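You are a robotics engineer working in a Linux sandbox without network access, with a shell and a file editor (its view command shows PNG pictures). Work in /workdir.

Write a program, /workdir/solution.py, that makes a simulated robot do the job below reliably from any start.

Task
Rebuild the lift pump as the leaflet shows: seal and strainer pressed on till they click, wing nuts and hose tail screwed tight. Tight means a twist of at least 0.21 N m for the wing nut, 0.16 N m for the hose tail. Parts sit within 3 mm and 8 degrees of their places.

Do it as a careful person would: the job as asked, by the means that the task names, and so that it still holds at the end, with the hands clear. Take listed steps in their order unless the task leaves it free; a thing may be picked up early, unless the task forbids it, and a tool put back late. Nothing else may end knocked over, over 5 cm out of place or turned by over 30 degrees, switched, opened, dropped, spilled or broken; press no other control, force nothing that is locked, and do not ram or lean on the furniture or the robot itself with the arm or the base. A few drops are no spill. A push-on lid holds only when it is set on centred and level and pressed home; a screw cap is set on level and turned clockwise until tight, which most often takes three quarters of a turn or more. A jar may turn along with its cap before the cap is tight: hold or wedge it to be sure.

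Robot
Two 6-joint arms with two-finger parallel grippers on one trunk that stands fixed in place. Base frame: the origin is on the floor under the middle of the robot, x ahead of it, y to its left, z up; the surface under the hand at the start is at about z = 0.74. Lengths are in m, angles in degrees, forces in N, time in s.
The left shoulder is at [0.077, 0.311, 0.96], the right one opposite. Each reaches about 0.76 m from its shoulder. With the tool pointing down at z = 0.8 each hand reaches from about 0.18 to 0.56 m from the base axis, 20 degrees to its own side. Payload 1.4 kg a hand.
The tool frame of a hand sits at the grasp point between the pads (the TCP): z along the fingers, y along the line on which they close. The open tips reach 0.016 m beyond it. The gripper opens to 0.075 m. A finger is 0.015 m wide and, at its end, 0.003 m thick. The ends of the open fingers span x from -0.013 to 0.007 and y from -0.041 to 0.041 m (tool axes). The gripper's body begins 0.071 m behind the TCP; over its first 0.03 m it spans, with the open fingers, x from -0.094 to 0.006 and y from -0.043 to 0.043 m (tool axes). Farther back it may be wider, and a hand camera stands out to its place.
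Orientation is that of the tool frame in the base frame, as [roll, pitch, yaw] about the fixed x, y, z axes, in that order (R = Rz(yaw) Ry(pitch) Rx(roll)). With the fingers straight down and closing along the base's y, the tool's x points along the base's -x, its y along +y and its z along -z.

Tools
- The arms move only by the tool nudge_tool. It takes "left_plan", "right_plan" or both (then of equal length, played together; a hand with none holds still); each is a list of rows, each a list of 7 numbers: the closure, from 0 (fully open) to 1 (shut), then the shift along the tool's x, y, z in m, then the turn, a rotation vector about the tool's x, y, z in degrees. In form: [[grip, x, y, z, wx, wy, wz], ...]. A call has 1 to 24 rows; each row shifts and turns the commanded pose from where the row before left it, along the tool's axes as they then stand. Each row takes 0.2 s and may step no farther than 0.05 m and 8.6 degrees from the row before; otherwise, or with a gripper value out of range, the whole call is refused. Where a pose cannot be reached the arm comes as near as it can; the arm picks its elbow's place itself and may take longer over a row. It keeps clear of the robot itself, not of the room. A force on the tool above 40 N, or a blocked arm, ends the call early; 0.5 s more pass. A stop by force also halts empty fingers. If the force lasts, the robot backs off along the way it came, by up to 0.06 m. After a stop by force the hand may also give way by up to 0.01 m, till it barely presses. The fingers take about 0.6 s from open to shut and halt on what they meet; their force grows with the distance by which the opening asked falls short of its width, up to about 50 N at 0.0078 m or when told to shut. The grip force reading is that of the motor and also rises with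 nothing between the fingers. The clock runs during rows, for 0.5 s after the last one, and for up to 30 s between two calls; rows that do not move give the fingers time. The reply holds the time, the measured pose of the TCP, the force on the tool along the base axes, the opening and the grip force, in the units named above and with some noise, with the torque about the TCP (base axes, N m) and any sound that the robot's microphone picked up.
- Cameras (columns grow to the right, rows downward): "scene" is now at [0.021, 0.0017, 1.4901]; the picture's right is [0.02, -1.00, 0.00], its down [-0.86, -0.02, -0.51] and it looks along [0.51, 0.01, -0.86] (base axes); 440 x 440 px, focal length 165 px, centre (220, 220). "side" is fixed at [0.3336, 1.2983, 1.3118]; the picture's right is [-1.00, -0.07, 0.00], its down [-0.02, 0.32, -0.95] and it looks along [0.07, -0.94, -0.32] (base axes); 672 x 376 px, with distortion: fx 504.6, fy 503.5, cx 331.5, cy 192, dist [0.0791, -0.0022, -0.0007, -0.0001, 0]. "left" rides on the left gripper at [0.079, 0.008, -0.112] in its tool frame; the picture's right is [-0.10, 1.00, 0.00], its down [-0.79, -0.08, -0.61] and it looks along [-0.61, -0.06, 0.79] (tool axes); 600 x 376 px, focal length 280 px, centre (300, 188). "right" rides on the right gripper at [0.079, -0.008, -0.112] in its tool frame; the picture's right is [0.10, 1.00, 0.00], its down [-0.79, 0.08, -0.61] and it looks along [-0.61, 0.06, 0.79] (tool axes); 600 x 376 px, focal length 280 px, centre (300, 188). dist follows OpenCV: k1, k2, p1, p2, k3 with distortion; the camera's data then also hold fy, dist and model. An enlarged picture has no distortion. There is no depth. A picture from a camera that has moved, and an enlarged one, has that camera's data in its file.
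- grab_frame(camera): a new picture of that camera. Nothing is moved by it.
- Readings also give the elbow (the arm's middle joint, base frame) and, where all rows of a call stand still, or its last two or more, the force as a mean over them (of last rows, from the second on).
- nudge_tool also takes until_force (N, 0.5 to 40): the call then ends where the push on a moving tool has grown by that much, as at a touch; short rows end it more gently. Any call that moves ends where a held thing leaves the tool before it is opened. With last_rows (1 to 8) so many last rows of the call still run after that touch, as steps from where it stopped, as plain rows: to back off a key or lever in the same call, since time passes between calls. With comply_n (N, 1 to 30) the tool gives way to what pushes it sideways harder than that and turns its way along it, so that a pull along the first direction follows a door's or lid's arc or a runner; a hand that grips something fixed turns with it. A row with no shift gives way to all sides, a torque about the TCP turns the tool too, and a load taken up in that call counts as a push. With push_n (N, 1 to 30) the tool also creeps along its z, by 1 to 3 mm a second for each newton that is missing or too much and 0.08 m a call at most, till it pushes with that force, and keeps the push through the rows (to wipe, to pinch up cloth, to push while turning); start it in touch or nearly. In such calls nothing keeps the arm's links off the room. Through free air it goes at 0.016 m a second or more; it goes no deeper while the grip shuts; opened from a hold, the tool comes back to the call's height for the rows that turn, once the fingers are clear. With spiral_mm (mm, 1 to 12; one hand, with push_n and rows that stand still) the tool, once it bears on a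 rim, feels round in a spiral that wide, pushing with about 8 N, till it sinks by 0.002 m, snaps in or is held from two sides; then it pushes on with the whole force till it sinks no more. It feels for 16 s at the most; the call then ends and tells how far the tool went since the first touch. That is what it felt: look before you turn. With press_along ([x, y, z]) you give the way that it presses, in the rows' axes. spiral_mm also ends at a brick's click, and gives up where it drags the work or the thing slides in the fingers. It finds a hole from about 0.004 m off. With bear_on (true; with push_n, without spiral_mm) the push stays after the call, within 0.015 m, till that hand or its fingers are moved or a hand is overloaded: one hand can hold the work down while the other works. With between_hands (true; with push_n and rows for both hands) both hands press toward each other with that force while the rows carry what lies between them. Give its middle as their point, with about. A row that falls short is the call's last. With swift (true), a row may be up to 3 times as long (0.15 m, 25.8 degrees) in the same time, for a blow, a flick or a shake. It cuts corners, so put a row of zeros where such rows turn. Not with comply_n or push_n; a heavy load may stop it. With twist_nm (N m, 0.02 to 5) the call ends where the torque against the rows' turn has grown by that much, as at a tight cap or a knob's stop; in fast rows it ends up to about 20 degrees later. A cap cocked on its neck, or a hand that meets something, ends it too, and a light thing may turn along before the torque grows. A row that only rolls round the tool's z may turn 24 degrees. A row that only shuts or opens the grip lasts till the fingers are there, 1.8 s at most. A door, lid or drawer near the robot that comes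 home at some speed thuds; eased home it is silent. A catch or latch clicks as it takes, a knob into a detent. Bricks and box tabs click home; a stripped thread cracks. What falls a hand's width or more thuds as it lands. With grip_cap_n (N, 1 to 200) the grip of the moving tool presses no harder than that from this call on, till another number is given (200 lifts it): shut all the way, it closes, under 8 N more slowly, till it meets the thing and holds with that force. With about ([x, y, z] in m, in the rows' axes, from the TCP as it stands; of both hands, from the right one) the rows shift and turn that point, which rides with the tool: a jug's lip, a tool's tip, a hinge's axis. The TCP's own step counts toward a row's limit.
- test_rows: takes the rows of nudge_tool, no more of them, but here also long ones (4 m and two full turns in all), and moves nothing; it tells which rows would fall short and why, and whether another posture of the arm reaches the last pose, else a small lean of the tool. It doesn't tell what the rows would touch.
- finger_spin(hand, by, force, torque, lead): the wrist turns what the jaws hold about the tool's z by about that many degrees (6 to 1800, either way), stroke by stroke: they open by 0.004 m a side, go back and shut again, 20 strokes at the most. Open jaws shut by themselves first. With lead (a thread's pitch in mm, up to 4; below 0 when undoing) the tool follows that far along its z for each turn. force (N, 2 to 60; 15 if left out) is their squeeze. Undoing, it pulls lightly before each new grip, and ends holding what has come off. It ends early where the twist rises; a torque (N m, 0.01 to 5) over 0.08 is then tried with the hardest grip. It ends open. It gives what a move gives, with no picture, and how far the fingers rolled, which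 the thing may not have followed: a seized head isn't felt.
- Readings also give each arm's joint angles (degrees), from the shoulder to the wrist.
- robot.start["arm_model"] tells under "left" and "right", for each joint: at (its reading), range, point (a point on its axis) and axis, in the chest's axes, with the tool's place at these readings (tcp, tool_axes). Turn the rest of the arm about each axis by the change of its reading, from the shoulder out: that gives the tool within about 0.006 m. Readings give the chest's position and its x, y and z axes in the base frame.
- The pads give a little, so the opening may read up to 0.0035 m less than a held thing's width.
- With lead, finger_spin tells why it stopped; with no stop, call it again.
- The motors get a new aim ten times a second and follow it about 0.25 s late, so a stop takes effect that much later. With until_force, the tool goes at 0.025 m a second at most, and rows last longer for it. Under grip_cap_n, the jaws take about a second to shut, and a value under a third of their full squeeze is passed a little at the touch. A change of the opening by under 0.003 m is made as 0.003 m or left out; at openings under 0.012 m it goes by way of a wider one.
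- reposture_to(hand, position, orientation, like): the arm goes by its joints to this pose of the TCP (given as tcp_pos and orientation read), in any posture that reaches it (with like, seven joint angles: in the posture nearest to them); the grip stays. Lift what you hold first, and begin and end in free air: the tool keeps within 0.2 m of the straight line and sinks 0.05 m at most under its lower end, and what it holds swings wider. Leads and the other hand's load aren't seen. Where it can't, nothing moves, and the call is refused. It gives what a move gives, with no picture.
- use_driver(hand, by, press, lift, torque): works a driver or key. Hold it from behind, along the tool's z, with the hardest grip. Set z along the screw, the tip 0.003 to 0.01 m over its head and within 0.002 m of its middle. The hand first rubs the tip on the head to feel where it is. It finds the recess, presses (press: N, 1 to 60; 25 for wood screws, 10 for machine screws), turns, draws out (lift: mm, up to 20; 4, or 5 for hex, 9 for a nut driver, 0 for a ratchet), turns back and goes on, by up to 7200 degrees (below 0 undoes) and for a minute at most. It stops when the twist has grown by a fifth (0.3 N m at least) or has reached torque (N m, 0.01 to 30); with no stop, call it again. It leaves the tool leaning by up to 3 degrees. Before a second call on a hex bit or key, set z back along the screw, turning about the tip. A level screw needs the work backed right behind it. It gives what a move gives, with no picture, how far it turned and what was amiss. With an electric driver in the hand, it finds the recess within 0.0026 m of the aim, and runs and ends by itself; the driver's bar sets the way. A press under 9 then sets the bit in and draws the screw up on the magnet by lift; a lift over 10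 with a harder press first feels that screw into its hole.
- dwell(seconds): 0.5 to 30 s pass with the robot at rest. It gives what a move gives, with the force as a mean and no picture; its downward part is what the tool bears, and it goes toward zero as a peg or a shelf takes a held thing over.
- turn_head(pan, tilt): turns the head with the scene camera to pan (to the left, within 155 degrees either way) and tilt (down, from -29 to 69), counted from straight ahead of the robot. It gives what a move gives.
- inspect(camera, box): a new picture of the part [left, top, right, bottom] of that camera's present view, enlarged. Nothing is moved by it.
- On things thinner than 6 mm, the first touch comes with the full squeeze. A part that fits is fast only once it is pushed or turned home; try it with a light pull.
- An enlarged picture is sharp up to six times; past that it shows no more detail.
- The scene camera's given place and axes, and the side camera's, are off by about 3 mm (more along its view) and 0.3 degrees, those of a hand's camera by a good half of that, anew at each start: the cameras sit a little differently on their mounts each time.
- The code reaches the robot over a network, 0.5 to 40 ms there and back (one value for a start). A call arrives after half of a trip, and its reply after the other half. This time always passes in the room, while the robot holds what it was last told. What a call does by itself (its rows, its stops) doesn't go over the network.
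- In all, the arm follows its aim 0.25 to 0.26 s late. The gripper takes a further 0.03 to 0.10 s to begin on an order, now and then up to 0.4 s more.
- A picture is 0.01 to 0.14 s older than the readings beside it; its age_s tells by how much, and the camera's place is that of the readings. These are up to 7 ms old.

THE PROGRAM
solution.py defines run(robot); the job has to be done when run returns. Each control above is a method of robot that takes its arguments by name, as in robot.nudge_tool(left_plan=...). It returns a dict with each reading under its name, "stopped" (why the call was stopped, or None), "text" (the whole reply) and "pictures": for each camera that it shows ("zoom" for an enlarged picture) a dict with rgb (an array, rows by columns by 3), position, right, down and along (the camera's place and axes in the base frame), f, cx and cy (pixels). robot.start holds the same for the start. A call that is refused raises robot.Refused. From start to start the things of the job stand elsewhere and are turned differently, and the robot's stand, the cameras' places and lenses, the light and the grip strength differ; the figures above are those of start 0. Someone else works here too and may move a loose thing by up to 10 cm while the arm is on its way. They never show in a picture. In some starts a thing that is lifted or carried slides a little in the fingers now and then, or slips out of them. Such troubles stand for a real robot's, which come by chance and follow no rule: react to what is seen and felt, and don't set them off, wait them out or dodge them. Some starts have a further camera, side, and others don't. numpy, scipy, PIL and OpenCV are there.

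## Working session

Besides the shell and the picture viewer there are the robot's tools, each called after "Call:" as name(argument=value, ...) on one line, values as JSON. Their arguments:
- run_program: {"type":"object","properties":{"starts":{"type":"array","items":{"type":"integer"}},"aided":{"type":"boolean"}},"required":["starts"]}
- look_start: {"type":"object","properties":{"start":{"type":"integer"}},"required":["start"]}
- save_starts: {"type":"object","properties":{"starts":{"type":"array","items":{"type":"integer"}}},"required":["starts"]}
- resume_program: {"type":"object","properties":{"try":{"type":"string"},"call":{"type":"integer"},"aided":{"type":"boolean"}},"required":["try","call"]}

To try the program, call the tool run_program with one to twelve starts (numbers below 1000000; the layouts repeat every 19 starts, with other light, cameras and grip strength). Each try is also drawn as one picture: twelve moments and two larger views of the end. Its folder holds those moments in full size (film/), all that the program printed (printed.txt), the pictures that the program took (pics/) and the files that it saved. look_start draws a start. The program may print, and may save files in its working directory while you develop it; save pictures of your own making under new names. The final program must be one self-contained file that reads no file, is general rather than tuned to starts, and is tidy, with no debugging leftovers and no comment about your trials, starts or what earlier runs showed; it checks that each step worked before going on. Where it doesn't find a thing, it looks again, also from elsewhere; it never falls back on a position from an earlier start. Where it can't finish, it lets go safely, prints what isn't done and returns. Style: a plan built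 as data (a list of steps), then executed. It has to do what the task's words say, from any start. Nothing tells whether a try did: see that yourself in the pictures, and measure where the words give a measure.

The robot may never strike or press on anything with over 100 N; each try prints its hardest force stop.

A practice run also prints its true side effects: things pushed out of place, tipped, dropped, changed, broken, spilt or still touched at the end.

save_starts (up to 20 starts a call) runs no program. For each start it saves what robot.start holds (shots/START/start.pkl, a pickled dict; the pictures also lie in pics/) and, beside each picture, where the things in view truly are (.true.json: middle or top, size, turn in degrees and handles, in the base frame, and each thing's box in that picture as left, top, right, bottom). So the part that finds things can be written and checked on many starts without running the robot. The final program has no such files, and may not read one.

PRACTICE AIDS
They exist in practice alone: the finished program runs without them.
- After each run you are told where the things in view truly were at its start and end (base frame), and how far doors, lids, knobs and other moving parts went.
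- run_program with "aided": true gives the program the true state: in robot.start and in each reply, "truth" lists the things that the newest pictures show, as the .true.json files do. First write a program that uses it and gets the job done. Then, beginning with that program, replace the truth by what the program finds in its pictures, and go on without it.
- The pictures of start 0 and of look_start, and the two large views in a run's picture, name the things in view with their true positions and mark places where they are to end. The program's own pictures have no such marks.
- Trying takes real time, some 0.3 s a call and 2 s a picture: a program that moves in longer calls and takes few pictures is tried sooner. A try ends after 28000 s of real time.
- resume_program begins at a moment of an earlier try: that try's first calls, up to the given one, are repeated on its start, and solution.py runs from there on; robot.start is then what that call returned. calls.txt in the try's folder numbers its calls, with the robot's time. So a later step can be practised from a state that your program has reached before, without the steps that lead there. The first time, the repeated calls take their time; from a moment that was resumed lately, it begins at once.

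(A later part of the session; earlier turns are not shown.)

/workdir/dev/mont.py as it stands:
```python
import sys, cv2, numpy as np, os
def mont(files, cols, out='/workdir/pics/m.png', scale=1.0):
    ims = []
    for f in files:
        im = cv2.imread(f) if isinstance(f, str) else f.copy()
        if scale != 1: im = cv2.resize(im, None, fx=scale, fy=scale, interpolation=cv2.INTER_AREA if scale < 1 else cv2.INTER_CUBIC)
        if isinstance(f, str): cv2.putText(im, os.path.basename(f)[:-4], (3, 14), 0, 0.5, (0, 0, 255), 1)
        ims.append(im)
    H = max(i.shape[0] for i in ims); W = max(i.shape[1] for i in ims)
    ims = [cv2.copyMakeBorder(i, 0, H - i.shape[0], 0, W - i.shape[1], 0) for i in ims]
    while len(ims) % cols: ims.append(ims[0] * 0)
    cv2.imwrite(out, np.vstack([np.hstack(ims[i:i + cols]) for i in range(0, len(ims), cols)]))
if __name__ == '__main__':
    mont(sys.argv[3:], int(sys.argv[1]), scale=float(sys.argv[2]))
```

```bash
cd /workdir/dev; cat truth.py dog.py harness.py xlib.py; for f in x3 x4 x5 x6 x7; do echo "#### $f"; cat $f.py; done
```

```text
NAMES = {'shaft seal': SEAL, 'pump impeller': IMPELLER, 'pump gasket': GASKET, 'pump cover': COVER, 'wing nut': NUT, 'inlet strainer': STRAINER, 'valve poppet': POPPET, 'hose tail': TAIL}
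def truth_bench(truth):
    """Coarse bench from the practice aid (orientation of lying/tilted things is only a guess)."""
    c = np.array([t for t in truth if t['name'] == 'pump motor'][0]['centre']) * 1000
    b = Bench(pose((c[0], c[1] - 10, BOARD_TOP)))
    for t in truth:
        if t['name'] in NAMES:
            part = NAMES[t['name']]; m = np.array(t['centre']) * 1000
            R = rot(EZ * (t['yaw'] + (0 if part is NUT else 90))) @ rot(EX * (t['tilt'] if t['tilt'] > 60 else 0))
            if part in (GASKET, COVER): m = m + R @ [0, 9.5, 0]
            b.loose.append(Thing(part, pose(m - R @ part.middle, R)))
    b.clutter = fake_clutter(c[0])
    return b
def fake_clutter(x):
    x0 = x + 168
    shirt = np.array([x + 140, -422])
    return lambda P: np.minimum((x0 - P[:, 0] + (P[:, 2] - TABLE_TOP) * 0.72) * 0.81, np.maximum(norm(P[:, :2] - shirt) - 90, P[:, 2] - 870))


import os as _os, threading as _th, faulthandler as _fh, sys as _sys
def watchdog(seconds):
    def bite():
        print('WATCHDOG'); _sys.stdout.flush()
        _fh.dump_traceback(open('watchdog.txt', 'w')); _os._exit(3)
    t = _th.Timer(seconds, bite); t.daemon = True; t.start()
    return t


# ======================= development harness (not part of the final program)
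import pickle, time as _time, sys as _sys, traceback as _tb
np.set_printoptions(precision=2, suppress=True, linewidth=200)
_LOG = open('log.txt', 'w'); _T0 = _time.time(); _N = [0]; _NOW = [0.0]; _CALLS = [0]
def log(*a):
    print('[%3d %5.1f %4.0f]' % (_CALLS[0], _NOW[0], _time.time() - _T0), *a, file=_LOG); _LOG.flush()
def tl(T): return 'p %s yaw %.0f tilt %.0f' % (T[:3, 3].round(1), bearing(np.cross(T[:3, 1], EZ)), np.degrees(np.arctan2(-T[2, 0], -T[2, 2])))
def overlay(name, p, items, others=(), extra=None):
    im = np.clip(p.smooth, 0, 255).astype(np.uint8)[:, :, ::-1].copy()
    for k, (shape, T) in enumerate(items):
        P, n = p.outline(shape, T, others, spacing=6)
        for u in p.project(apply(T, P)):
            cv2.circle(im, tuple(np.round(u * 16).astype(int)), 9, [(255, 0, 255), (0, 255, 0), (255, 255, 0), (0, 0, 255)][k % 4], -1, cv2.LINE_AA, 4)
    _N[0] += 1; fn = 'o%03d_%s' % (_N[0], name.replace(' ', '')); cv2.imwrite(fn + '.png', im)
    pickle.dump(dict(shot=p.shot, at=p.at, T=[T for _, T in items], extra=extra), open(fn + '.pkl', 'wb'))
    return fn
_pi = Picture.__init__
def _pinit(self, shot, at):
    _pi(self, shot, at); self.shot = {k: v for k, v in shot.items()}
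Picture.__init__ = _pinit
class Spy:
    def __init__(self, robot): self._r = robot; self.start = robot.start; self.Refused = robot.Refused; self.truth = robot.start.get('truth')
    def __getattr__(self, name):
        f = getattr(self._r, name)
        def call(**k):
            r = f(**k); _CALLS[0] += 1; _NOW[0] = r.get('time_s', _NOW[0]); self.last = r
            if r.get('truth'): self.truth = r['truth']
            odd = [l for l in r['text'].split('\n') if not l.startswith(('time_s', 'left_', 'right_', 'chest', 'head', 'left joints', 'right joints'))]
            if name not in ('grab_frame', 'inspect') or r['stopped']:
                odd = ' | '.join(odd)
                if odd or r['stopped']:
                    log('   <%s %s> stopped=%s %s' % (name, {a: b for a, b in k.items() if 'plan' not in a and a not in ('position', 'orientation')}, r['stopped'], odd[:400]))
            return r
        return call
_learn = Arm.learn
def _learn2(self, pictures, shape, T, place, others=(), **k):
    before, mb = self.tool(), self.error[24:30].copy()
    ok = _learn(self, pictures, shape, T, place, others, **k)
    fn = overlay('learn', pictures[0].placed(place(self.error)), [(shape, T)], others)
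    log(' learn', self.hand, ok, gap(before, self.tool()), 'mount', self.error[24:27], fn)
    return ok
Arm.learn = _learn2
_sight = Job.sight
def _sight2(self, arm, thing, *a, **k):
    before = thing.T; ok = _sight(self, arm, thing, *a, **k)
    log(' sight', thing.part.name, ok, 'share %.2f' % _LAST['fit'].share, gap(before, thing.T), 'mid', thing.middle, 'tilt %.0f' % angle_between(thing.T[:3, 2], EZ), overlay('sight' + thing.part.name, _LAST['pic'], [(thing.part.shape, thing.T)], self.occluders(arm, but=thing)))
    return ok
Job.sight = _sight2
_sh = Job.sight_held
def _sh2(self, arm, held, *a, **k):
    before = held.T; ok = _sh(self, arm, held, *a, **k)
    log(' held', held.part.name, ok, 'share %.2f' % _LAST['fit'].share, gap(before, held.T), 'at', held.T[:3, 3], 'open %.1f' % arm.opening, overlay('held' + held.part.name, _LAST['pic'].placed(arm.mount()), [(held.part.shape, held.T)], [(hand_shape(arm.opening), np.eye(4))]))
    return ok
Job.sight_held = _sh2
_LAST = {}
_look = Arm.look
def _look2(self, *a, **k):
    _LAST['pic'] = _look(self, *a, **k); return _LAST['pic']
Arm.look = _look2
_fit = fit
def fit(*a, **k):
    _LAST['fit'] = _fit(*a, **k); return _LAST['fit']
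_identify = identify
def identify(*a, **k):
    _LAST['fit'] = _identify(*a, **k); return _LAST['fit']
def snap(name, p): log('  snap', overlay(name, p, []))
def true_of(robot, part):
    return [((np.array(t['centre']) * 1000).round(1).tolist(), t['yaw'], t['tilt']) for t in robot.truth or [] if NAMES.get(t['name']) is part]
PARTS = {p.name: p for p in NAMES.values()}
def checkpoint(job, name):
    st = dict(calls=_CALLS[0], arms=[{k: v for k, v in a.__dict__.items() if k not in ('robot', 'reply', 'chain', 'view')} for a in job.arms],
              chains=[a.chain.__dict__ for a in job.arms], views=[dict(f=a.view['f'], cx=a.view['cx'], cy=a.view['cy'], shape=a.view['rgb'].shape) for a in job.arms], board=job.bench.board,
              loose=[(t.part.name, t.T) for t in job.bench.loose], built=[(t.part.name, t.T) for t in job.bench.built],
              clutter=getattr(job.bench.clutter, '__dict__', {}))
    pickle.dump(st, open('ck_%s.pkl' % name, 'wb')); log('CHECKPOINT', name, 'call', _CALLS[0])
def restore(robot, blob):
    import base64, zlib
    st = pickle.loads(zlib.decompress(base64.b64decode(blob))); _CALLS[0] = st['calls']
    job = Job.__new__(Job); job.robot = robot; job.arms = []
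    for d, c, v in zip(st['arms'], st['chains'], st['views']):
        a = Arm.__new__(Arm); a.__dict__.update(d); a.robot = robot; a.chain = Chain.__new__(Chain); a.chain.__dict__.update(c)
        a.view = dict(v, rgb=np.zeros(v['shape'], np.uint8)); a.reply = robot.start; job.arms.append(a)
    job.bench = Bench(st['board']); job.bench.clutter = fake_clutter(st['board'][0, 3])
    if st['clutter']:
        job.bench.clutter = Clutter.__new__(Clutter); job.bench.clutter.__dict__.update(st['clutter'])
    job.bench.loose = [Thing(PARTS[n], T) for n, T in st['loose']]; job.bench.built = [Thing(PARTS[n], T) for n, T in st['built']]
    return job
def dev_run(robot, main, seconds):
    dog = watchdog(seconds)
    try: main(Spy(robot))
    except Exception: log(_tb.format_exc()); print(_tb.format_exc()[-600:])
    dog.cancel()

def fetch(job, robot, part, goal, index=0):
    bench = job.bench
    thing = [t for t in bench.loose if t.part is part][index]
    move = choose(bench, job.arms, thing, goal)
    guesses = ways_to_lie(bench, part, thing.middle) if part in (COVER, NUT) else None
    for _ in range(3):
        arm = move.arm; job.make_way(arm); arm.grip(approach_opening(move.grasp))
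        log('PLAN', part.name, arm.hand, tl(move.start), '->', tl(move.end), move.grasp.width, move.grasp.margin)
        job.travel(arm, shifted(move.start, HOVER * EZ))
        job.sight(arm, thing, 12, guesses); guesses = None; log('  truth', true_of(robot, part))
        old, move = move, choose(bench, job.arms, thing, goal, near=move.start)
        if move.arm is arm and norm(gap(old.start, move.start)) < 20 and old.grasp.width == move.grasp.width: break
    held = job.take(thing, move); bench.loose.remove(thing)
    log('  truth', true_of(robot, part), 'est', apply(arm.tool(), held.middle))
    return arm, held, move

def tool_for(held, goal, like):
    spins = held.part.spins if held.part.period != 15 else np.array([spin(a) for a in range(0, 360, 2)])
    T = goal @ spins @ inv(held.T)
    return T[(T[:, :3, :3] * like[:3, :3]).sum((1, 2)).argmax()]

def state(job, robot, arm, held, goal, tag, look=False):
    if look: snap(tag, arm.look(apply(goal, held.part.middle), 40))
    r = arm.reply
    log('  ', tag, 'part-goal', (arm.tool() @ held.T)[:3, 3] - goal[:3, 3], 'lag', arm.aim - arm.q, 'F', r[arm.hand + '_wrist_force'], r[arm.hand + '_wrist_torque'], 'open %.1f' % arm.opening, true_of(robot, held.part) if look else '')

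def insert(job, robot, arm, held, move, goal, entry, short=0):
    T = tool_for(held, goal, move.end)
    job.travel(arm, shifted(T, (entry + 25) * EZ), held)
    job.sight_pump(arm, held); job.sight_held(arm, held)
    T = tool_for(held, goal, move.end)
    arm.glide(shifted(T, (entry + 8) * EZ)); job.sight_pump(arm, held)
    log('  settle', arm.settle(shifted(T, (entry + 2) * EZ), 0.5), arm.trim)
    job.sight_pump(arm, held)
    state(job, robot, arm, held, goal, 'above', True)
    arm.shift(-6 * EZ, 4); state(job, robot, arm, held, goal, 'entered')
    arm.shift(-(entry - short) * EZ, 6); state(job, robot, arm, held, goal, 'down', True)

def press(job, robot, arm, held, goal, forces):
    for f in forces:
        r = arm.run([arm.q + arm.lead(-f * EZ)], 0.3); arm.run([arm.aim] * 4)
        state(job, robot, arm, held, goal, 'press %d' % f)
        if arm.adrift: break
    state(job, robot, arm, held, goal, 'pressed', True)
    arm.run([arm.q], 0.3); state(job, robot, arm, held, goal, 'eased', True)

def leave(job, robot, arm, held, move, goal):
    T = arm.tool(); thing = Thing(held.part, T @ held.T)
    arm.grip(move.grasp.width + 6); arm.glide(shifted(T, HOVER * EZ))
    job.bench.built.append(thing); job.sight_pump(arm)
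    p = arm.look(thing.middle, held.part.radius + 15)
    r = fit([p], held.part.shape, thing.T, thing.T, spread((0.3, 0.3, 3), (1, 1, 3)), job.occluders(arm, but=thing) + [(PUMP, job.bench.board)])
    thing.T = r.T
    log('  left at', (inv(job.bench.board) @ r.T)[:3, 3], r.share, overlay('left', p, [(held.part.shape, r.T)]), true_of(robot, held.part))

def about(point, a): return pose(point) @ spin(a) @ pose(-point)
def turn(job, robot, arm, axis, T0, angles, force, part, pace=1.0, stop=0.3):
    last = 0
    for a in angles:
        z = arm.tool()[2, 3] - T0[2, 3]
        path = [arm.joints(shifted(about(axis, b) @ T0, z * EZ)) for b in np.linspace(last, a, int(abs(a - last) / 7.5) + 2)[1:]]
        way = np.clip((path[-1] - arm.q) / FRICTION, -1, 1); lead = arm.lead(-force * EZ)
        r = arm.run([q + lead + FRICTION * way for q in path], pace); last = a
        d = gap(about(axis, a) @ T0, arm.tool())
        log('  turn %.0f' % a, 'off', d, 'lag', arm.aim - arm.q, 'F', r[arm.hand + '_wrist_force'], r[arm.hand + '_wrist_torque'], 'open %.1f' % arm.opening, 'z %.1f' % (arm.tool()[2, 3] - BOARD_TOP))
        if abs(r[arm.hand + '_wrist_torque'][2]) > stop or arm.adrift: return True
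    return False
#### x3
def tip_press(job, robot, arm, point, yaw, tilt, opening, forces, part):
    T = tool_pose(point, yaw, tilt) @ pose((-5.5, 0, -16))
    log('clear', job.bench.clearance(hand_balls(opening), shifted(T, 2 * EZ)))
    arm.grip(opening); job.travel(arm, shifted(T, 30 * EZ)); job.sight_pump(arm); log('open', arm.opening)
    arm.glide(shifted(T, 10 * EZ)); arm.settle(shifted(T, 2 * EZ), 0.6); arm.shift(-4 * EZ, 2)
    for f in forces:
        r = arm.run([arm.q + arm.lead(-f * EZ)], 0.3)
        p = arm.look(point, 25)
        log('  tip press', f, gap(T, arm.tool())[:3], r[arm.hand + '_wrist_force'], true_of(robot, part), sorted(k for k in r if not k.startswith(('left', 'right'))) if f == forces[0] else '')
        if 'click' in r['text']: log({k: v for k, v in r.items() if 'click' in str(v) and k != 'text'})
    snap('tip', p)
    arm.run([arm.q], 0.3); arm.glide(shifted(T, 45 * EZ))

def main(robot):
    job = restore(robot, BLOB); L, R = job.arms; bench = job.bench
    tip_press(job, robot, R, apply(bench.board, (0, 0, 65.3)), 45, 20, 10.5, (4, 8, 12, 16, 20, 25, 30), SEAL)
    checkpoint(job, 'seal')
    goal = bench.seat(0, 0, 64)
    arm, held, move = fetch(job, robot, IMPELLER, goal)
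    insert(job, robot, arm, held, move, goal, 15)
    for a in (3, -3, 6, -6, 10, -10, 0):
        if (arm.tool() @ held.T)[2, 3] - goal[2, 3] < 3: break
        T = tool_for(held, goal @ spin(a), move.end); T[2, 3] = arm.tool()[2, 3]
        arm.run([arm.joints(T) + arm.lead(-4 * EZ)], 0.3); state(job, robot, arm, held, goal, 'turn %d' % a, True)
    press(job, robot, arm, held, goal, (4, 10))
    leave(job, robot, arm, held, move, goal)
    checkpoint(job, 'impeller')
    GASKET.squeeze = 8
    _g = Arm.grip
    def g(self, o, f=None):
        r = _g(self, o, f); log('  grip', o, f, self.opening, r[self.hand + '_gripper_force']); 
        if o == 0: snap('grip', self.look(apply(self.tool(), (0, 0, 10)), 55))
        return r
    Arm.grip = g
    goal = bench.seat(0, 0, 66)
    arm, held, move = fetch(job, robot, GASKET, goal)
    if arm.opening > 30:
        insert(job, robot, arm, held, move, goal, 19.7)
        leave(job, robot, arm, held, move, goal)
    checkpoint(job, 'gasket')
def run(robot): dev_run(robot, main, 900)
#### x4
def tip_press(job, robot, arm, point, yaw, tilt, opening, forces, part):
    T = tool_pose(point, yaw, tilt) @ pose((-5.5, 0, -16))
    arm.grip(opening); job.travel(arm, shifted(T, 30 * EZ)); job.sight_pump(arm); log('open', arm.opening)
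    arm.glide(shifted(T, 10 * EZ)); arm.settle(shifted(T, 2 * EZ), 0.6); arm.shift(-4 * EZ, 2)
    for f in forces:
        r = arm.run([arm.q + arm.lead(-f * EZ)], 0.3)
        p = arm.look(point, 25)
        log('  tip press', f, gap(T, arm.tool())[:3], r[arm.hand + '_wrist_force'], true_of(robot, part))
    snap('tip', p)
    arm.run([arm.q], 0.3); arm.glide(shifted(T, 45 * EZ))

def try_grip(job, robot, arm, thing, at, yaw, opening, force, depth):
    T = tool_pose(apply(thing.T, at), yaw, 15) @ pose((0, 0, depth - 16))
    arm.grip(opening); job.travel(arm, shifted(T, 30 * EZ)); job.sight(arm, thing, 8)
    T = tool_pose(apply(thing.T, at), yaw, 15) @ pose((0, 0, depth - 16))
    arm.glide(shifted(T, 10 * EZ)); log('settle', arm.settle(T, 0.8, 3)); job.sight(arm, thing, 4)
    r = arm.grip(0, force); log('GRIP', at, yaw, force, arm.opening, r['left_gripper_force'])
    for dz in (4, 4, 8, 10):
        r = arm.shift(dz * EZ, 2); p = arm.look(thing.middle, 60); log('  lift', gap(T, arm.tool())[:3], arm.opening, r['left_wrist_force'], true_of(robot, GASKET))
        if arm.adrift: break
    snap('lifted', p); arm.regain(); arm.glide(T); arm.grip(opening); arm.glide(shifted(T, 30 * EZ))

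def main(robot):
    job = restore(robot, BLOB); L, R = job.arms; bench = job.bench
    tip_press(job, robot, L, apply(bench.board, (0, 0, 85.4)), -45, 15, 9.5, (4, 8, 12, 16, 20, 25, 30, 30), IMPELLER)
    thing = bench.built[-1]; job.sight_pump(L); p = L.look(thing.middle, 35)
    r = fit([p], IMPELLER.shape, bench.seat(0, 0, 65), bench.seat(0, 0, 65), spread((0.3, 0.3, 3), (1, 1, 3)), job.occluders(L, but=thing) + [(PUMP, job.bench.board)])
    thing.T = r.T; log('  left at', (inv(job.bench.board) @ r.T)[:3, 3], r.share, overlay('left', p, [(IMPELLER.shape, r.T)]))
    checkpoint(job, 'impeller')
    g = [t for t in bench.loose if t.part is GASKET][0]
    try_grip(job, robot, L, g, (0, 0, 3), 0, 72, 8, 7)
    try_grip(job, robot, L, g, polar(44, 150, 3), -30, 30, 15, 7)
    try_grip(job, robot, L, g, polar(25.5, 90, 3), 0, 20, 15, 7)
    try_grip(job, robot, L, g, (0, 0, 3), 0, 72, 50, 7)
def run(robot): dev_run(robot, main, 900)
#### x5
def main(robot):
    job = restore(robot, BLOB); L, R = job.arms; bench = job.bench
    goal = bench.seat(0, 0, 66)
    arm, held, move = fetch(job, robot, GASKET, goal)
    if arm.opening < 10: return
    insert(job, robot, arm, held, move, goal, 19.7, 8)
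    leave(job, robot, arm, held, move, goal)
    checkpoint(job, 'gasket')
    goal = bench.seat(0, 0, 69.5)
    arm, held, move = fetch(job, robot, COVER, goal)
    insert(job, robot, arm, held, move, goal, 16.2)
    press(job, robot, arm, held, goal, (4, 8))
    leave(job, robot, arm, held, move, goal)
    checkpoint(job, 'cover')
def run(robot): dev_run(robot, main, 900)
#### x6
def main(robot):
    job = restore(robot, BLOB); L, R = job.arms; bench = job.bench
    bench.built[-1].T = bench.seat(0, 0, 70)
    goal = bench.seat(0, -44, 76.5)
    index = [i for i, t in enumerate([t for t in bench.loose if t.part is NUT]) if t.T[2, 2] > 0.9][0]
    arm, held, move = fetch(job, robot, NUT, goal, index)
    axis = goal[:3, 3]
    yaw0 = bearing(np.cross(move.end[:3, 1], EZ)); goal = goal @ spin(125 - yaw0); move.end = about(axis, 125 - yaw0) @ move.end
    T = tool_for(held, goal, move.end); entry = 9.2
    job.travel(arm, shifted(T, (entry + 25) * EZ), held)
    job.sight_pump(arm, held); job.sight_held(arm, held)
    T = tool_for(held, goal, move.end)
    arm.glide(shifted(T, (entry + 8) * EZ)); job.sight_pump(arm, held)
    log('  settle', arm.settle(shifted(T, (entry + 2) * EZ), 0.5), arm.trim)
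    state(job, robot, arm, held, goal, 'above', True)
    for _ in range(4):
        arm.shift(-3 * EZ, 2); state(job, robot, arm, held, goal, 'down', True)
    checkpoint(job, 'nut_on')
    for stroke in range(12):
        tight = turn(job, robot, arm, axis, T, range(-30, -181, -30), 2, NUT)
        snap('stroke', arm.look(axis + 10 * EZ, 30)); log(true_of(robot, NUT))
        if tight: break
        arm.run([arm.q]); z = arm.tool()[2, 3] - T[2, 3]
        arm.grip(42); arm.follow([arm.joints(shifted(about(axis, b) @ T, (z + 1) * EZ)) for b in range(-165, 1, 15)])
        p = arm.look(axis + 10 * EZ, 30); guess = shifted(goal, z * EZ)
        r = fit([p], NUT.shape, guess, guess, spread((1, 1, 2), (2, 2, 10)), job.occluders(arm))
        log('  nut', gap(goal, r.T), r.share, overlay('nut', p, [(NUT.shape, r.T)]), true_of(robot, NUT))
        arm.settle(shifted(T, (r.T[2, 3] - goal[2, 3]) * EZ), 1.0, 1); arm.grip(0)
    checkpoint(job, 'nut_tight')
def run(robot): dev_run(robot, main, 900)
#### x7
def st(arm, axis, T, a, tag):
    r = arm.reply
    log('  ', tag, 'off', gap(about(axis, a) @ T, arm.tool()), 'lag', arm.aim - arm.q, 'F', r[arm.hand + '_wrist_force'], r[arm.hand + '_wrist_torque'], 'open %.1f' % arm.opening)
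def main(robot):
    job = restore(robot, BLOB); L, R = job.arms; bench = job.bench; arm = R
    goal = bench.seat(0, -44, 76.5); axis = goal[:3, 3]
    def tool(z): return tool_pose(axis + (z + 12.6) * EZ, 125, 15) @ pose((1, 0, -10))
    T = arm.tool(); T[:2, 3] += [-0.2, 1.3]
    lead = arm.lead(-2 * EZ)
    arm.run([arm.joints(about(axis, b) @ T) + lead for b in np.linspace(0, -180, 9)], 3); st(arm, axis, T, -180, 'first')
    z = 7.5
    def arc(z, a, b): return [arm.joints(about(axis, c) @ tool(z)) for c in np.linspace(a, b, 9)]
    for k in range(18):
        arm.run([1 - 40 / 75, *arc(z, -180, 0), arc(z, 0, 0)[0]], 3, grip_cap_n=15); st(arm, axis, tool(z), 0, 'back')
        if k % 4 == 0 or k > 10:
            p = arm.look(axis + 10 * EZ, 30); guess = shifted(goal @ spin(35), z * EZ)
            f = search(p, NUT.shape, [guess], 20, job.occluders(arm))[0][1]
            r = fit([p], NUT.shape, f, guess, spread((0.3, 0.3, 2), (0.5, 0.5, 10)), job.occluders(arm))
            log('  nut', gap(goal, r.T), r.share, overlay('nut', p, [(NUT.shape, r.T)]), true_of(robot, NUT)[1])
        slow = k > 10
        r = arm.run([1.0, *arc(z, 0, -180)[1:]], 1 if slow else 3, twist_nm=0.15); st(arm, axis, tool(z), -180, 'turned %d' % k)
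        if r['stopped']: break
        z = max(z - 0.53, 0.3)
    checkpoint(job, 'snug')
    arm.grip(0, 50); st(arm, axis, tool(z), -180, 'gripped')
    T = arm.tool()
    for tq in (0.1, 0.2, 0.3, 0.4, 0.5, 0.6, 0.8, 1.0, 1.3, 1.6):
        for _ in range(2):
            r = arm.run([arm.q + arm.lead(0 * EZ, -tq * EZ)] * 3); st(arm, axis, T, 0, 'torque %.1f' % tq)
        arm.look(axis + 10 * EZ, 30); log(true_of(robot, NUT)[1], [t['yaw'] for t in robot.truth if 'board' in t['name']])
        if r['stopped'] or 'heard' in r: break
def run(robot): dev_run(robot, main, 900)
```

```bash
cd /workdir; cat dev/off.py; cat all_truth.txt | head -80; ls shots; ls shots/6 shots/6/pics; ls runs/017_start6 | head -30
```

```text
# offline helpers
import pickle, sys, json, glob, time, os
sys.path.insert(0, '/workdir/dev')
for _f in ('geo', 'vis', 'kin', 'models', 'arm', 'plan', 'find', 'job'):
    if os.path.exists(f'/workdir/dev/{_f}.py'): exec(compile(open(f'/workdir/dev/{_f}.py').read(), f'/workdir/dev/{_f}.py', 'exec'))
from mont import mont
np.set_printoptions(precision=2, suppress=True, linewidth=170)
def load_old(d):
    out = {}
    for name, cam, m, r in pickle.load(open(d + '/log.pkl', 'rb')):
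        p = Picture(dict(m, rgb=cv2.imread(f'{d}/{name}.png')[:, :, ::-1].copy()), camera_pose(m))
        p.r = r; p.cam = cam; p.name = name
        out[name] = p
    return out
def draw(p, items, scale=1, others=(), spacing=5):
    im = cv2.resize(np.clip(p.smooth, 0, 255).astype(np.uint8)[:, :, ::-1], None, fx=scale, fy=scale, interpolation=cv2.INTER_CUBIC)
    for k, (shape, T) in enumerate(items):
        P, n = p.outline(shape, T, others, spacing=spacing)
        for u in (p.project(apply(T, P)) + 0.5) * scale - 0.5:
            cv2.circle(im, tuple(np.round(u * 16).astype(int)), 10, [(255, 0, 255), (0, 255, 0), (255, 255, 0), (0, 0, 255)][k % 4], -1, cv2.LINE_AA, 4)
    return im
def all_edges(shape, eye, step):
    return np.vstack([s.edges(eye, step)[0] for s in shape.solids])
def fit_params(make, par, groups, free, sigma=1.0, rounds=(6, 4, 3, 2, 2), verbose=True):
    """groups: list of dict(pics, T, others, mean, cov). Joint GN on poses and shape parameters."""
    from scipy.spatial import cKDTree
    par = dict(par); p0 = dict(par); m = len(free)
    for reach in rounds:
        shape = make(**par)
        pert = [make(**{**par, k: par[k] + 1e-4}) for k in free]
        H = np.eye(m) / sigma ** 2; g = np.array([p0[k] - par[k] for k in free]) / sigma ** 2
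        back = []; ag = 0; n_all = 0
        for G in groups:
            T = G['T']; A = np.zeros((6 + m, 6 + m)); b = np.zeros(6 + m)
            for p in G['pics']:
                P, n = p.outline(shape, T, G.get('others', ()), spacing=4)
                if len(P) < 5: continue
                eye = (inv(T) @ p.at)[:3, 3]; step = max(0.4, 4 * norm(eye) / p.f)
                E0 = all_edges(shape, eye, step); idx = cKDTree(E0).query(P)[1]
                X = apply(T, P); uv = p.project(X); C = p.local(X)
                off, st = p.edges_near(uv, n, reach + 1)
                w = np.tanh(st / 2) ** 2 / (1 + (off / (0.45 * reach)) ** 2) ** 2
                bi = w.argmax(1)[:, None]; miss = np.take_along_axis(off, bi, 1)[:, 0]; w = np.take_along_axis(w, bi, 1)[:, 0]
                gg = (p.f / C[:, 2:] * np.c_[n, -(n * C[:, :2]).sum(1) / C[:, 2]]) @ p.at[:3, :3].T
                Js = []
                for s in pert:
                    E1 = all_edges(s, eye, step)
                    d = (E1[idx] - P) if len(E1) == len(E0) else E1[cKDTree(E1).query(P)[1]] - P
                    d[norm(d) > 0.01] = 0
                    Js.append(((d @ T[:3, :3].T) * gg).sum(1) / 1e-4)
                J = np.c_[gg, np.radians(np.cross(X - T[:3, 3], gg)), np.array(Js).T]
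                A += (J.T * w) @ J; b += (J.T * w) @ miss; ag += w.sum(); n_all += len(w)
            pr = np.linalg.inv(G['cov']) if 'cov' in G else np.eye(6) * 0.01
            A[:6, :6] += pr
            if 'mean' in G: b[:6] += pr @ gap(T, G['mean'])
            Ai = np.linalg.inv(A[:6, :6])
            H += A[6:, 6:] - A[6:, :6] @ Ai @ A[:6, 6:]; g += b[6:] - A[6:, :6] @ Ai @ b[:6]
            back.append((G, Ai, A[:6, 6:], b[:6]))
        d = np.linalg.solve(H, g)
        for k, x in zip(free, d): par[k] += x
        for G, Ai, B, b in back: G['T'] = moved(G['T'], Ai @ (b - B @ d))
    if verbose:
        sd = np.sqrt(np.diag(np.linalg.inv(H)))
        print('share %.3f' % (ag / n_all), ', '.join(f'{k}={par[k]:.2f}' + (f'(±{s:.2f})' if s > 0.1 else '') for k, s in zip(free, sd)))
    return par
== 0 [0.26 0.47 0.99] [ 0.31 -0.13  0.99] [1.4, 59.6] 4 165
   tail 0.355 0.33 0.758 46 0;   strainer 0.566 -0.254 0.765 16 0;   cover 0.346 -0.003 0.761 7 13;   motor 0.495 0.03 0.797 -90 0;   poppet 0.463 0.265 0.773 -56 0;   nut 0.373 -0.25 0.761 33 90;   nut 0.576 -0.045 0.761 -156 90;   nut 0.634 -0.166 0.746 55 117;
== 1 [0.24 0.48 1.03] [ 0.26 -0.1   1.02] [1.4, 59.2] 4 178
   tail 0.568 0.312 0.772 95 0;   strainer 0.344 -0.129 0.751 -68 0;   cover 0.593 -0.157 0.766 -10 0;   motor 0.495 0.08 0.797 -90 0;   poppet 0.61 0.358 0.773 148 0;   nut 0.323 0.01 0.747 -26 90;   nut 0.402 -0.111 0.761 -21 90;   nut 0.493 -0.103 0.761 -164 90;
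== 2 [0.29 0.41 0.99] [ 0.29 -0.17  0.99] [-1.3, 58.1] 4 201
   tail 0.421 0.287 0.758 -1 0;   strainer 0.46 -0.215 0.765 76 0;   cover 0.367 -0.227 0.766 114 0;   motor 0.495 -0.02 0.797 -90 0;   poppet 0.519 0.246 0.773 -74 0;   nut 0.32 -0.054 0.747 82 90;   nut 0.325 0.088 0.747 -122 90;   nut 0.442 -0.339 0.747 68 90;
== 3 [0.28 0.43 0.99] [ 0.28 -0.18  0.99] [-7.9, 53.9] 4 198
   tail 0.641 0.225 0.758 81 0;   strainer 0.582 -0.241 0.765 124 0;   cover 0.33 -0.041 0.757 -136 14;   motor 0.495 -0.02 0.797 -90 0;   poppet 0.343 0.207 0.759 71 0;   nut 0.451 -0.258 0.761 142 90;   nut 0.539 -0.344 0.747 -11 90;   nut 0.631 -0.098 0.749 -103 76;
== 4 [0.26 0.46 0.99] [ 0.3  -0.15  1.02] [-7.2, 54.6] 4 196
   tail 0.615 0.292 0.753 81 107;   strainer 0.292 -0.089 0.751 120 0;   cover 0.312 0.016 0.764 -28 14;   motor 0.445 0.03 0.797 -90 0;   poppet 0.42 0.254 0.773 -34 0;   nut 0.292 -0.219 0.747 30 90;   nut 0.391 -0.287 0.747 -81 90;   nut 0.561 -0.239 0.761 6 90;
== 5 [0.3  0.15 0.99] [ 0.26 -0.09  0.99] [-0.2, 64.0] 4 184
   tail 0.512 0.251 0.772 131 0;   strainer 0.489 0.061 0.765 -13 0;   leaflet 0.662 -0.006 0.873 -94 0;   cover 0.332 -0.224 0.766 -43 0;   motor 0.395 0.03 0.797 -90 0;   poppet 0.244 0.236 0.759 -81 0;   nut 0.242 -0.118 0.747 -136 90;   nut 0.28 -0.071 0.761 -131 90;   nut 0.5 -0.057 0.761 166 90;
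== 6 [0.31 0.13 0.99] [ 0.29 -0.17  0.99] [-1.8, 64.2] 4 190
   tail 0.488 0.271 0.772 -66 0;   strainer 0.239 -0.072 0.751 -6 0;   leaflet 0.666 0.012 0.873 -91 0;{'name': 'orange t-shirt', 'centre': [0.534, -0.422, 0.777], 'corners': [[0.582, -0.34, 0.746], [0.473, -0.328, 0.745], [0.499, -0.496, 0.742], [0.608, -0.51, 0.742]], 'top_z': 0.865, 'own_corners': [[0.462, -0.421, 0.741], [0.533, -0.408, 0.742], [0.586, -0.511, 0.741], [0.485, -0.348, 0.742]], 'lies_open': 0.18, 'neck': [0.623, -0.433, 0.745], 'box': [0, 170, 71, 264]}
   cover 0.354 -0.285 0.762 -161 19;   motor 0.395 0.03 0.797 -90 0;   poppet 0.412 0.297 0.773 -99 0;   nut 0.233 -0.224 0.747 -63 90;   nut 0.507 0.136 0.761 90 90;   nut 0.533 -0.108 0.749 -89 0;
== 7 [0.33 0.22 0.99] [ 0.27 -0.06  0.99] [19.1, 66.2] 4 215
   tail 0.491 0.267 0.763 156 30;   strainer 0.313 -0.086 0.765 -179 0;   leaflet 0.633 -0.025 0.873 -84 0;   cover 0.201 0.006 0.761 -167 14;   motor 0.345 0.03 0.797 -90 0;   poppet 0.254 0.362 0.759 -21 0;   nut 0.201 -0.167 0.747 136 90;   nut 0.227 -0.087 0.761 -23 90;   nut 0.438 0.072 0.761 49 90;
== 8 [0.26 0.08 0.99] [ 0.29 -0.17  1.02] [7.1, 65.5] 4 221
   tail 0.346 0.331 0.763 8 29;   strainer 0.246 -0.225 0.751 101 0;{'name': 'orange t-shirt', 'centre': [0.534, -0.422, 0.777], 'corners': [[0.582, -0.34, 0.746], [0.473, -0.328, 0.745], [0.499, -0.496, 0.742], [0.608, -0.51, 0.742]], 'top_z': 0.865, 'own_corners': [[0.462, -0.421, 0.741], [0.533, -0.408, 0.742], [0.586, -0.511, 0.741], [0.485, -0.348, 0.742]], 'lies_open': 0.18, 'neck': [0.623, -0.433, 0.745], 'box': [1, 202, 123, 306]}
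   cover 0.394 -0.115 0.766 -88 0;   motor 0.395 0.03 0.797 -90 0;   poppet 0.243 0.292 0.759 -168 0;   nut 0.252 0.193 0.747 56 90;   nut 0.338 -0.268 0.761 -153 90;   nut 0.506 -0.055 0.761 180 90;
== 9 [0.27 0.45 0.99] [ 0.31 -0.13  0.99] [-3.0, 52.2] 4 180
   tail 0.575 0.257 0.772 103 0;   strainer 0.459 -0.295 0.751 -129 0;   cover 0.507 -0.162 0.766 -40 0;   motor 0.495 0.03 0.797 -90 0;   poppet 0.632 0.304 0.759 95 0;   nut 0.346 -0.28 0.747 70 90;   nut 0.348 -0.201 0.747 9 90;   nut 0.386 -0.094 0.761 -94 90;
== 10 [0.28 0.44 0.99] [ 0.28 -0.18  0.99] [-4.3, 57.0] 4 184
   tail 0.373 0.307 0.758 123 0;   strainer 0.407 -0.342 0.751 22 0;   cover 0.314 -0.025 0.766 -176 0;   motor 0.445 -0.02 0.797 -90 0;   poppet 0.457 0.323 0.759 -57 0;   nut 0.294 -0.12 0.747 86 90;   nut 0.303 -0.259 0.747 -19 90;   nut 0.335 -0.214 0.761 -13 90;
== 11 [0.31 0.12 0.99] [ 0.29 -0.16  0.99] [6.0, 62.8] 4 181
   tail 0.339 0.279 0.772 -145 0;   strainer 0.557 -0.058 0.765 73 0;   leaflet 0.713 -0.011 0.873 -92 0;{'name': 'orange t-shirt', 'centre': [0.584, -0.422, 0.777], 'corners': [[0.632, -0.34, 0.746], [0.523, -0.328, 0.745], [0.549, -0.496, 0.742], [0.658, -0.51, 0.742]], 'top_z': 0.865, 'own_corners': [[0.512, -0.421, 0.741], [0.583, -0.408, 0.742], [0.636, -0.511, 0.741], [0.535, -0.348, 0.742]], 'lies_open': 0.18, 'neck': [0.673, -0.433, 0.745], 'box': [0, 177, 72, 270]}
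   cover 0.295 -0.2 0.761 -174 13;   motor 0.445 0.03 0.797 -90 0;   poppet 0.553 0.34 0.747 -7 90;   nut 0.323 -0.05 0.761 23 90;   nut 0.428 -0.106 0.761 -109 90;   nut 0.472 -0.266 0.761 -38 90;
== 12 [0.3  0.15 0.99] [ 0.31 -0.13  0.99] [3.1, 53.9] 4 176
   tail 0.332 0.354 0.758 -3 0;   strainer 0.432 -0.256 0.751 -88 0;   cover 0.588 -0.179 0.766 -112 0;   motor 0.495 0.08 0.797 -90 0;   poppet 0.655 0.33 0.747 91 90;   nut 0.503 -0.172 0.761 61 90;   nut 0.551 -0.027 0.761 8 90;   nut 0.572 0.14 0.761 122 90;
== 13 [0.27 0.06 0.99] [ 0.29 -0.16  1.01] [4.3, 65.4] 4 199
   tail 0.477 0.265 0.772 177 0;   strainer 0.504 -0.252 0.765 60 0;   leaflet 0.679 -0.025 0.873 -90 0;{'name': 'orange t-shirt', 'centre': [0.534, -0.422, 0.777], 'corners': [[0.582, -0.34, 0.746], [0.473, -0.328, 0.745], [0.499, -0.496, 0.742], [0.608, -0.51, 0.742]], 'top_z': 0.865, 'own_corners': [[0.462, -0.421, 0.741], [0.533, -0.408, 0.742], [0.586, -0.511, 0.741], [0.485, -0.348, 0.742]], 'lies_open': 0.18, 'neck': [0.623, -0.433, 0.745], 'box': [0, 205, 78, 310]}
   cover 0.248 -0.141 0.761 -7 13;   motor 0.395 0.03 0.797 -90 0;   poppet 0.251 0.322 0.759 6 0;   nut 0.238 -0.223 0.747 -112 90;   nut 0.285 -0.291 0.747 -179 90;   nut 0.471 -0.304 0.747 168 90;
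== 14 [0.27 0.45 0.99] [ 0.3  -0.16  0.99] [-3.7, 59.3] 4 193
   tail 0.426 0.303 0.758 2 0;   strainer 0.598 0.043 0.765 -133 0;   cover 0.545 -0.191 0.766 -90 0;   motor 0.495 -0.02 0.797 -90 0;   poppet 0.604 0.201 0.773 5 0;   nut 0.397 -0.359 0.747 -176 90;   nut 0.403 -0.271 0.761 108 90;   nut 0.608 -0.031 0.761 -142 90;
== 15 [0.27 0.45 0.99] [ 0.3  -0.13  0.99] [4.9, 56.0] 4 165
   tail 0.618 0.268 0.772 111 0;   strainer 0.361 -0.229 0.751 104 180;   cover 0.392 -0.032 0.757 78 13;   motor 0.545 0.03 0.797 -90 0;   poppet 0.654 0.324 0.759 -160 0;   nut 0.404 -0.141 0.747 -18 90;   nut 0.501 -0.201 0.761 -112 90;   nut 0.63 -0.249 0.761 -76 90;
== 16 [0.31 0.11 0.99] [ 0.29 -0.16  0.99] [3.4, 66.5] 4 174
   tail 0.462 0.331 0.758 40 0;   strainer 0.511 -0.03 0.751 -139 180;   leaflet 0.629 -0.004 0.873 -95 0;{'name': 'orange t-shirt', 'centre': [0.484, -0.422, 0.777], 'corners': [[0.532, -0.34, 0.746], [0.423, -0.328, 0.745], [0.449, -0.496, 0.742], [0.558, -0.51, 0.742]], 'top_z': 0.865, 'own_corners': [[0.412, -0.421, 0.741], [0.483, -0.408, 0.742], [0.536, -0.511, 0.741], [0.435, -0.348, 0.742]], 'lies_open': 0.18, 'neck': [0.573, -0.433, 0.745], 'box': [0, 184, 49, 269]}
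   cover 0.388 -0.243 0.766 -106 0;   motor 0.345 0.03 0.797 -90 0;   poppet 0.304 0.365 0.759 46 0;   nut 0.169 0.032 0.747 100 90;   nut 0.234 -0.062 0.761 -76 90;   nut 0.462 0.117 0.761 9 90;
== 17 [0.26 0.08 0.99] [ 0.29 -0.17  0.99] [0.2, 60.8] 4 206
   tail 0.359 0.355 0.752 -100 107;   strainer 0.37 -0.099 0.765 98 0;   leaflet 0.671 -0.027 0.873 -80 0;{'name': 'orange t-shirt', 'centre': [0.534, -0.422, 0.777], 'corners': [[0.582, -0.34, 0.746], [0.473, -0.328, 0.745], [0.499, -0.496, 0.742], [0.608, -0.51, 0.742]], 'top_z': 0.865, 'own_corners': [[0.462, -0.421, 0.741], [0.533, -0.408, 0.742], [0.586, -0.511, 0.741], [0.485, -0.348, 0.742]], 'lies_open': 0.18, 'neck': [0.623, -0.433, 0.745], 'box': [0, 209, 84, 316]}
   cover 0.221 -0.244 0.757 -147 12;   motor 0.395 0.03 0.797 -90 0;   poppet 0.441 0.258 0.773 -173 0;   nut 0.255 0.07 0.747 94 90;   nut 0.364 -0.297 0.747 0 90;   nut 0.444 -0.066 0.761 -30 90;
== 18 [0.26 0.08 1.02] [ 0.31 -0.24  0.99] [-6.0, 64.0] 4 173
   tail 0.331 0.244 0.772 -14 0;   strainer 0.308 -0.353 0.751 41 0;   leaflet 0.662 -0.093 0.873 -91 0;{'name': 'orange t-shirt', 'centre': [0.534, -0.472, 0.777], 'corners': [[0.582, -0.39, 0.746], [0.473, -0.378, 0.745], [0.499, -0.546, 0.742], [0.608, -0.56, 0.742]], 'top_z': 0.865, 'own_corners': [[0.462, -0.471, 0.741], [0.533, -0.458, 0.742], [0.586, -0.561, 0.741], [0.485, -0.398, 0.742]], 'lies_open': 0.18, 'neck': [0.623, -0.483, 0.745], 'box': [0, 209, 74, 306]}
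   cover 0.414 -0.236 0.766 -16 0;   motor 0.395 -0.02 0.797 -90 0;   poppet 0.516 0.253 0.773 147 0;   nut 0.242 -0.194 0.747 171 90;   nut 0.248 -0.129 0.747 -167 90;   nut 0.297 0.01 0.761 27 90;
0
1
10
11
12
13
14
15
16
17
18
2
3
4
5
6
7
8
9
shots/6:
pics
start.pkl

shots/6/pics:
000_left.json
000_left.png
000_left.true.json
000_right.json
000_right.png
000_right.true.json
000_scene.json
000_scene.png
000_scene.true.json
000_side.json
000_side.png
000_side.true.json
calls.txt
ck_snug.pkl
film
film.png
log.txt
o001_nut.pkl
o001_nut.png
o002_nut.pkl
o002_nut.png
o003_nut.pkl
o003_nut.png
o004_nut.pkl
o004_nut.png
o005_nut.pkl
o005_nut.png
pics
printed.txt
solution.py
```

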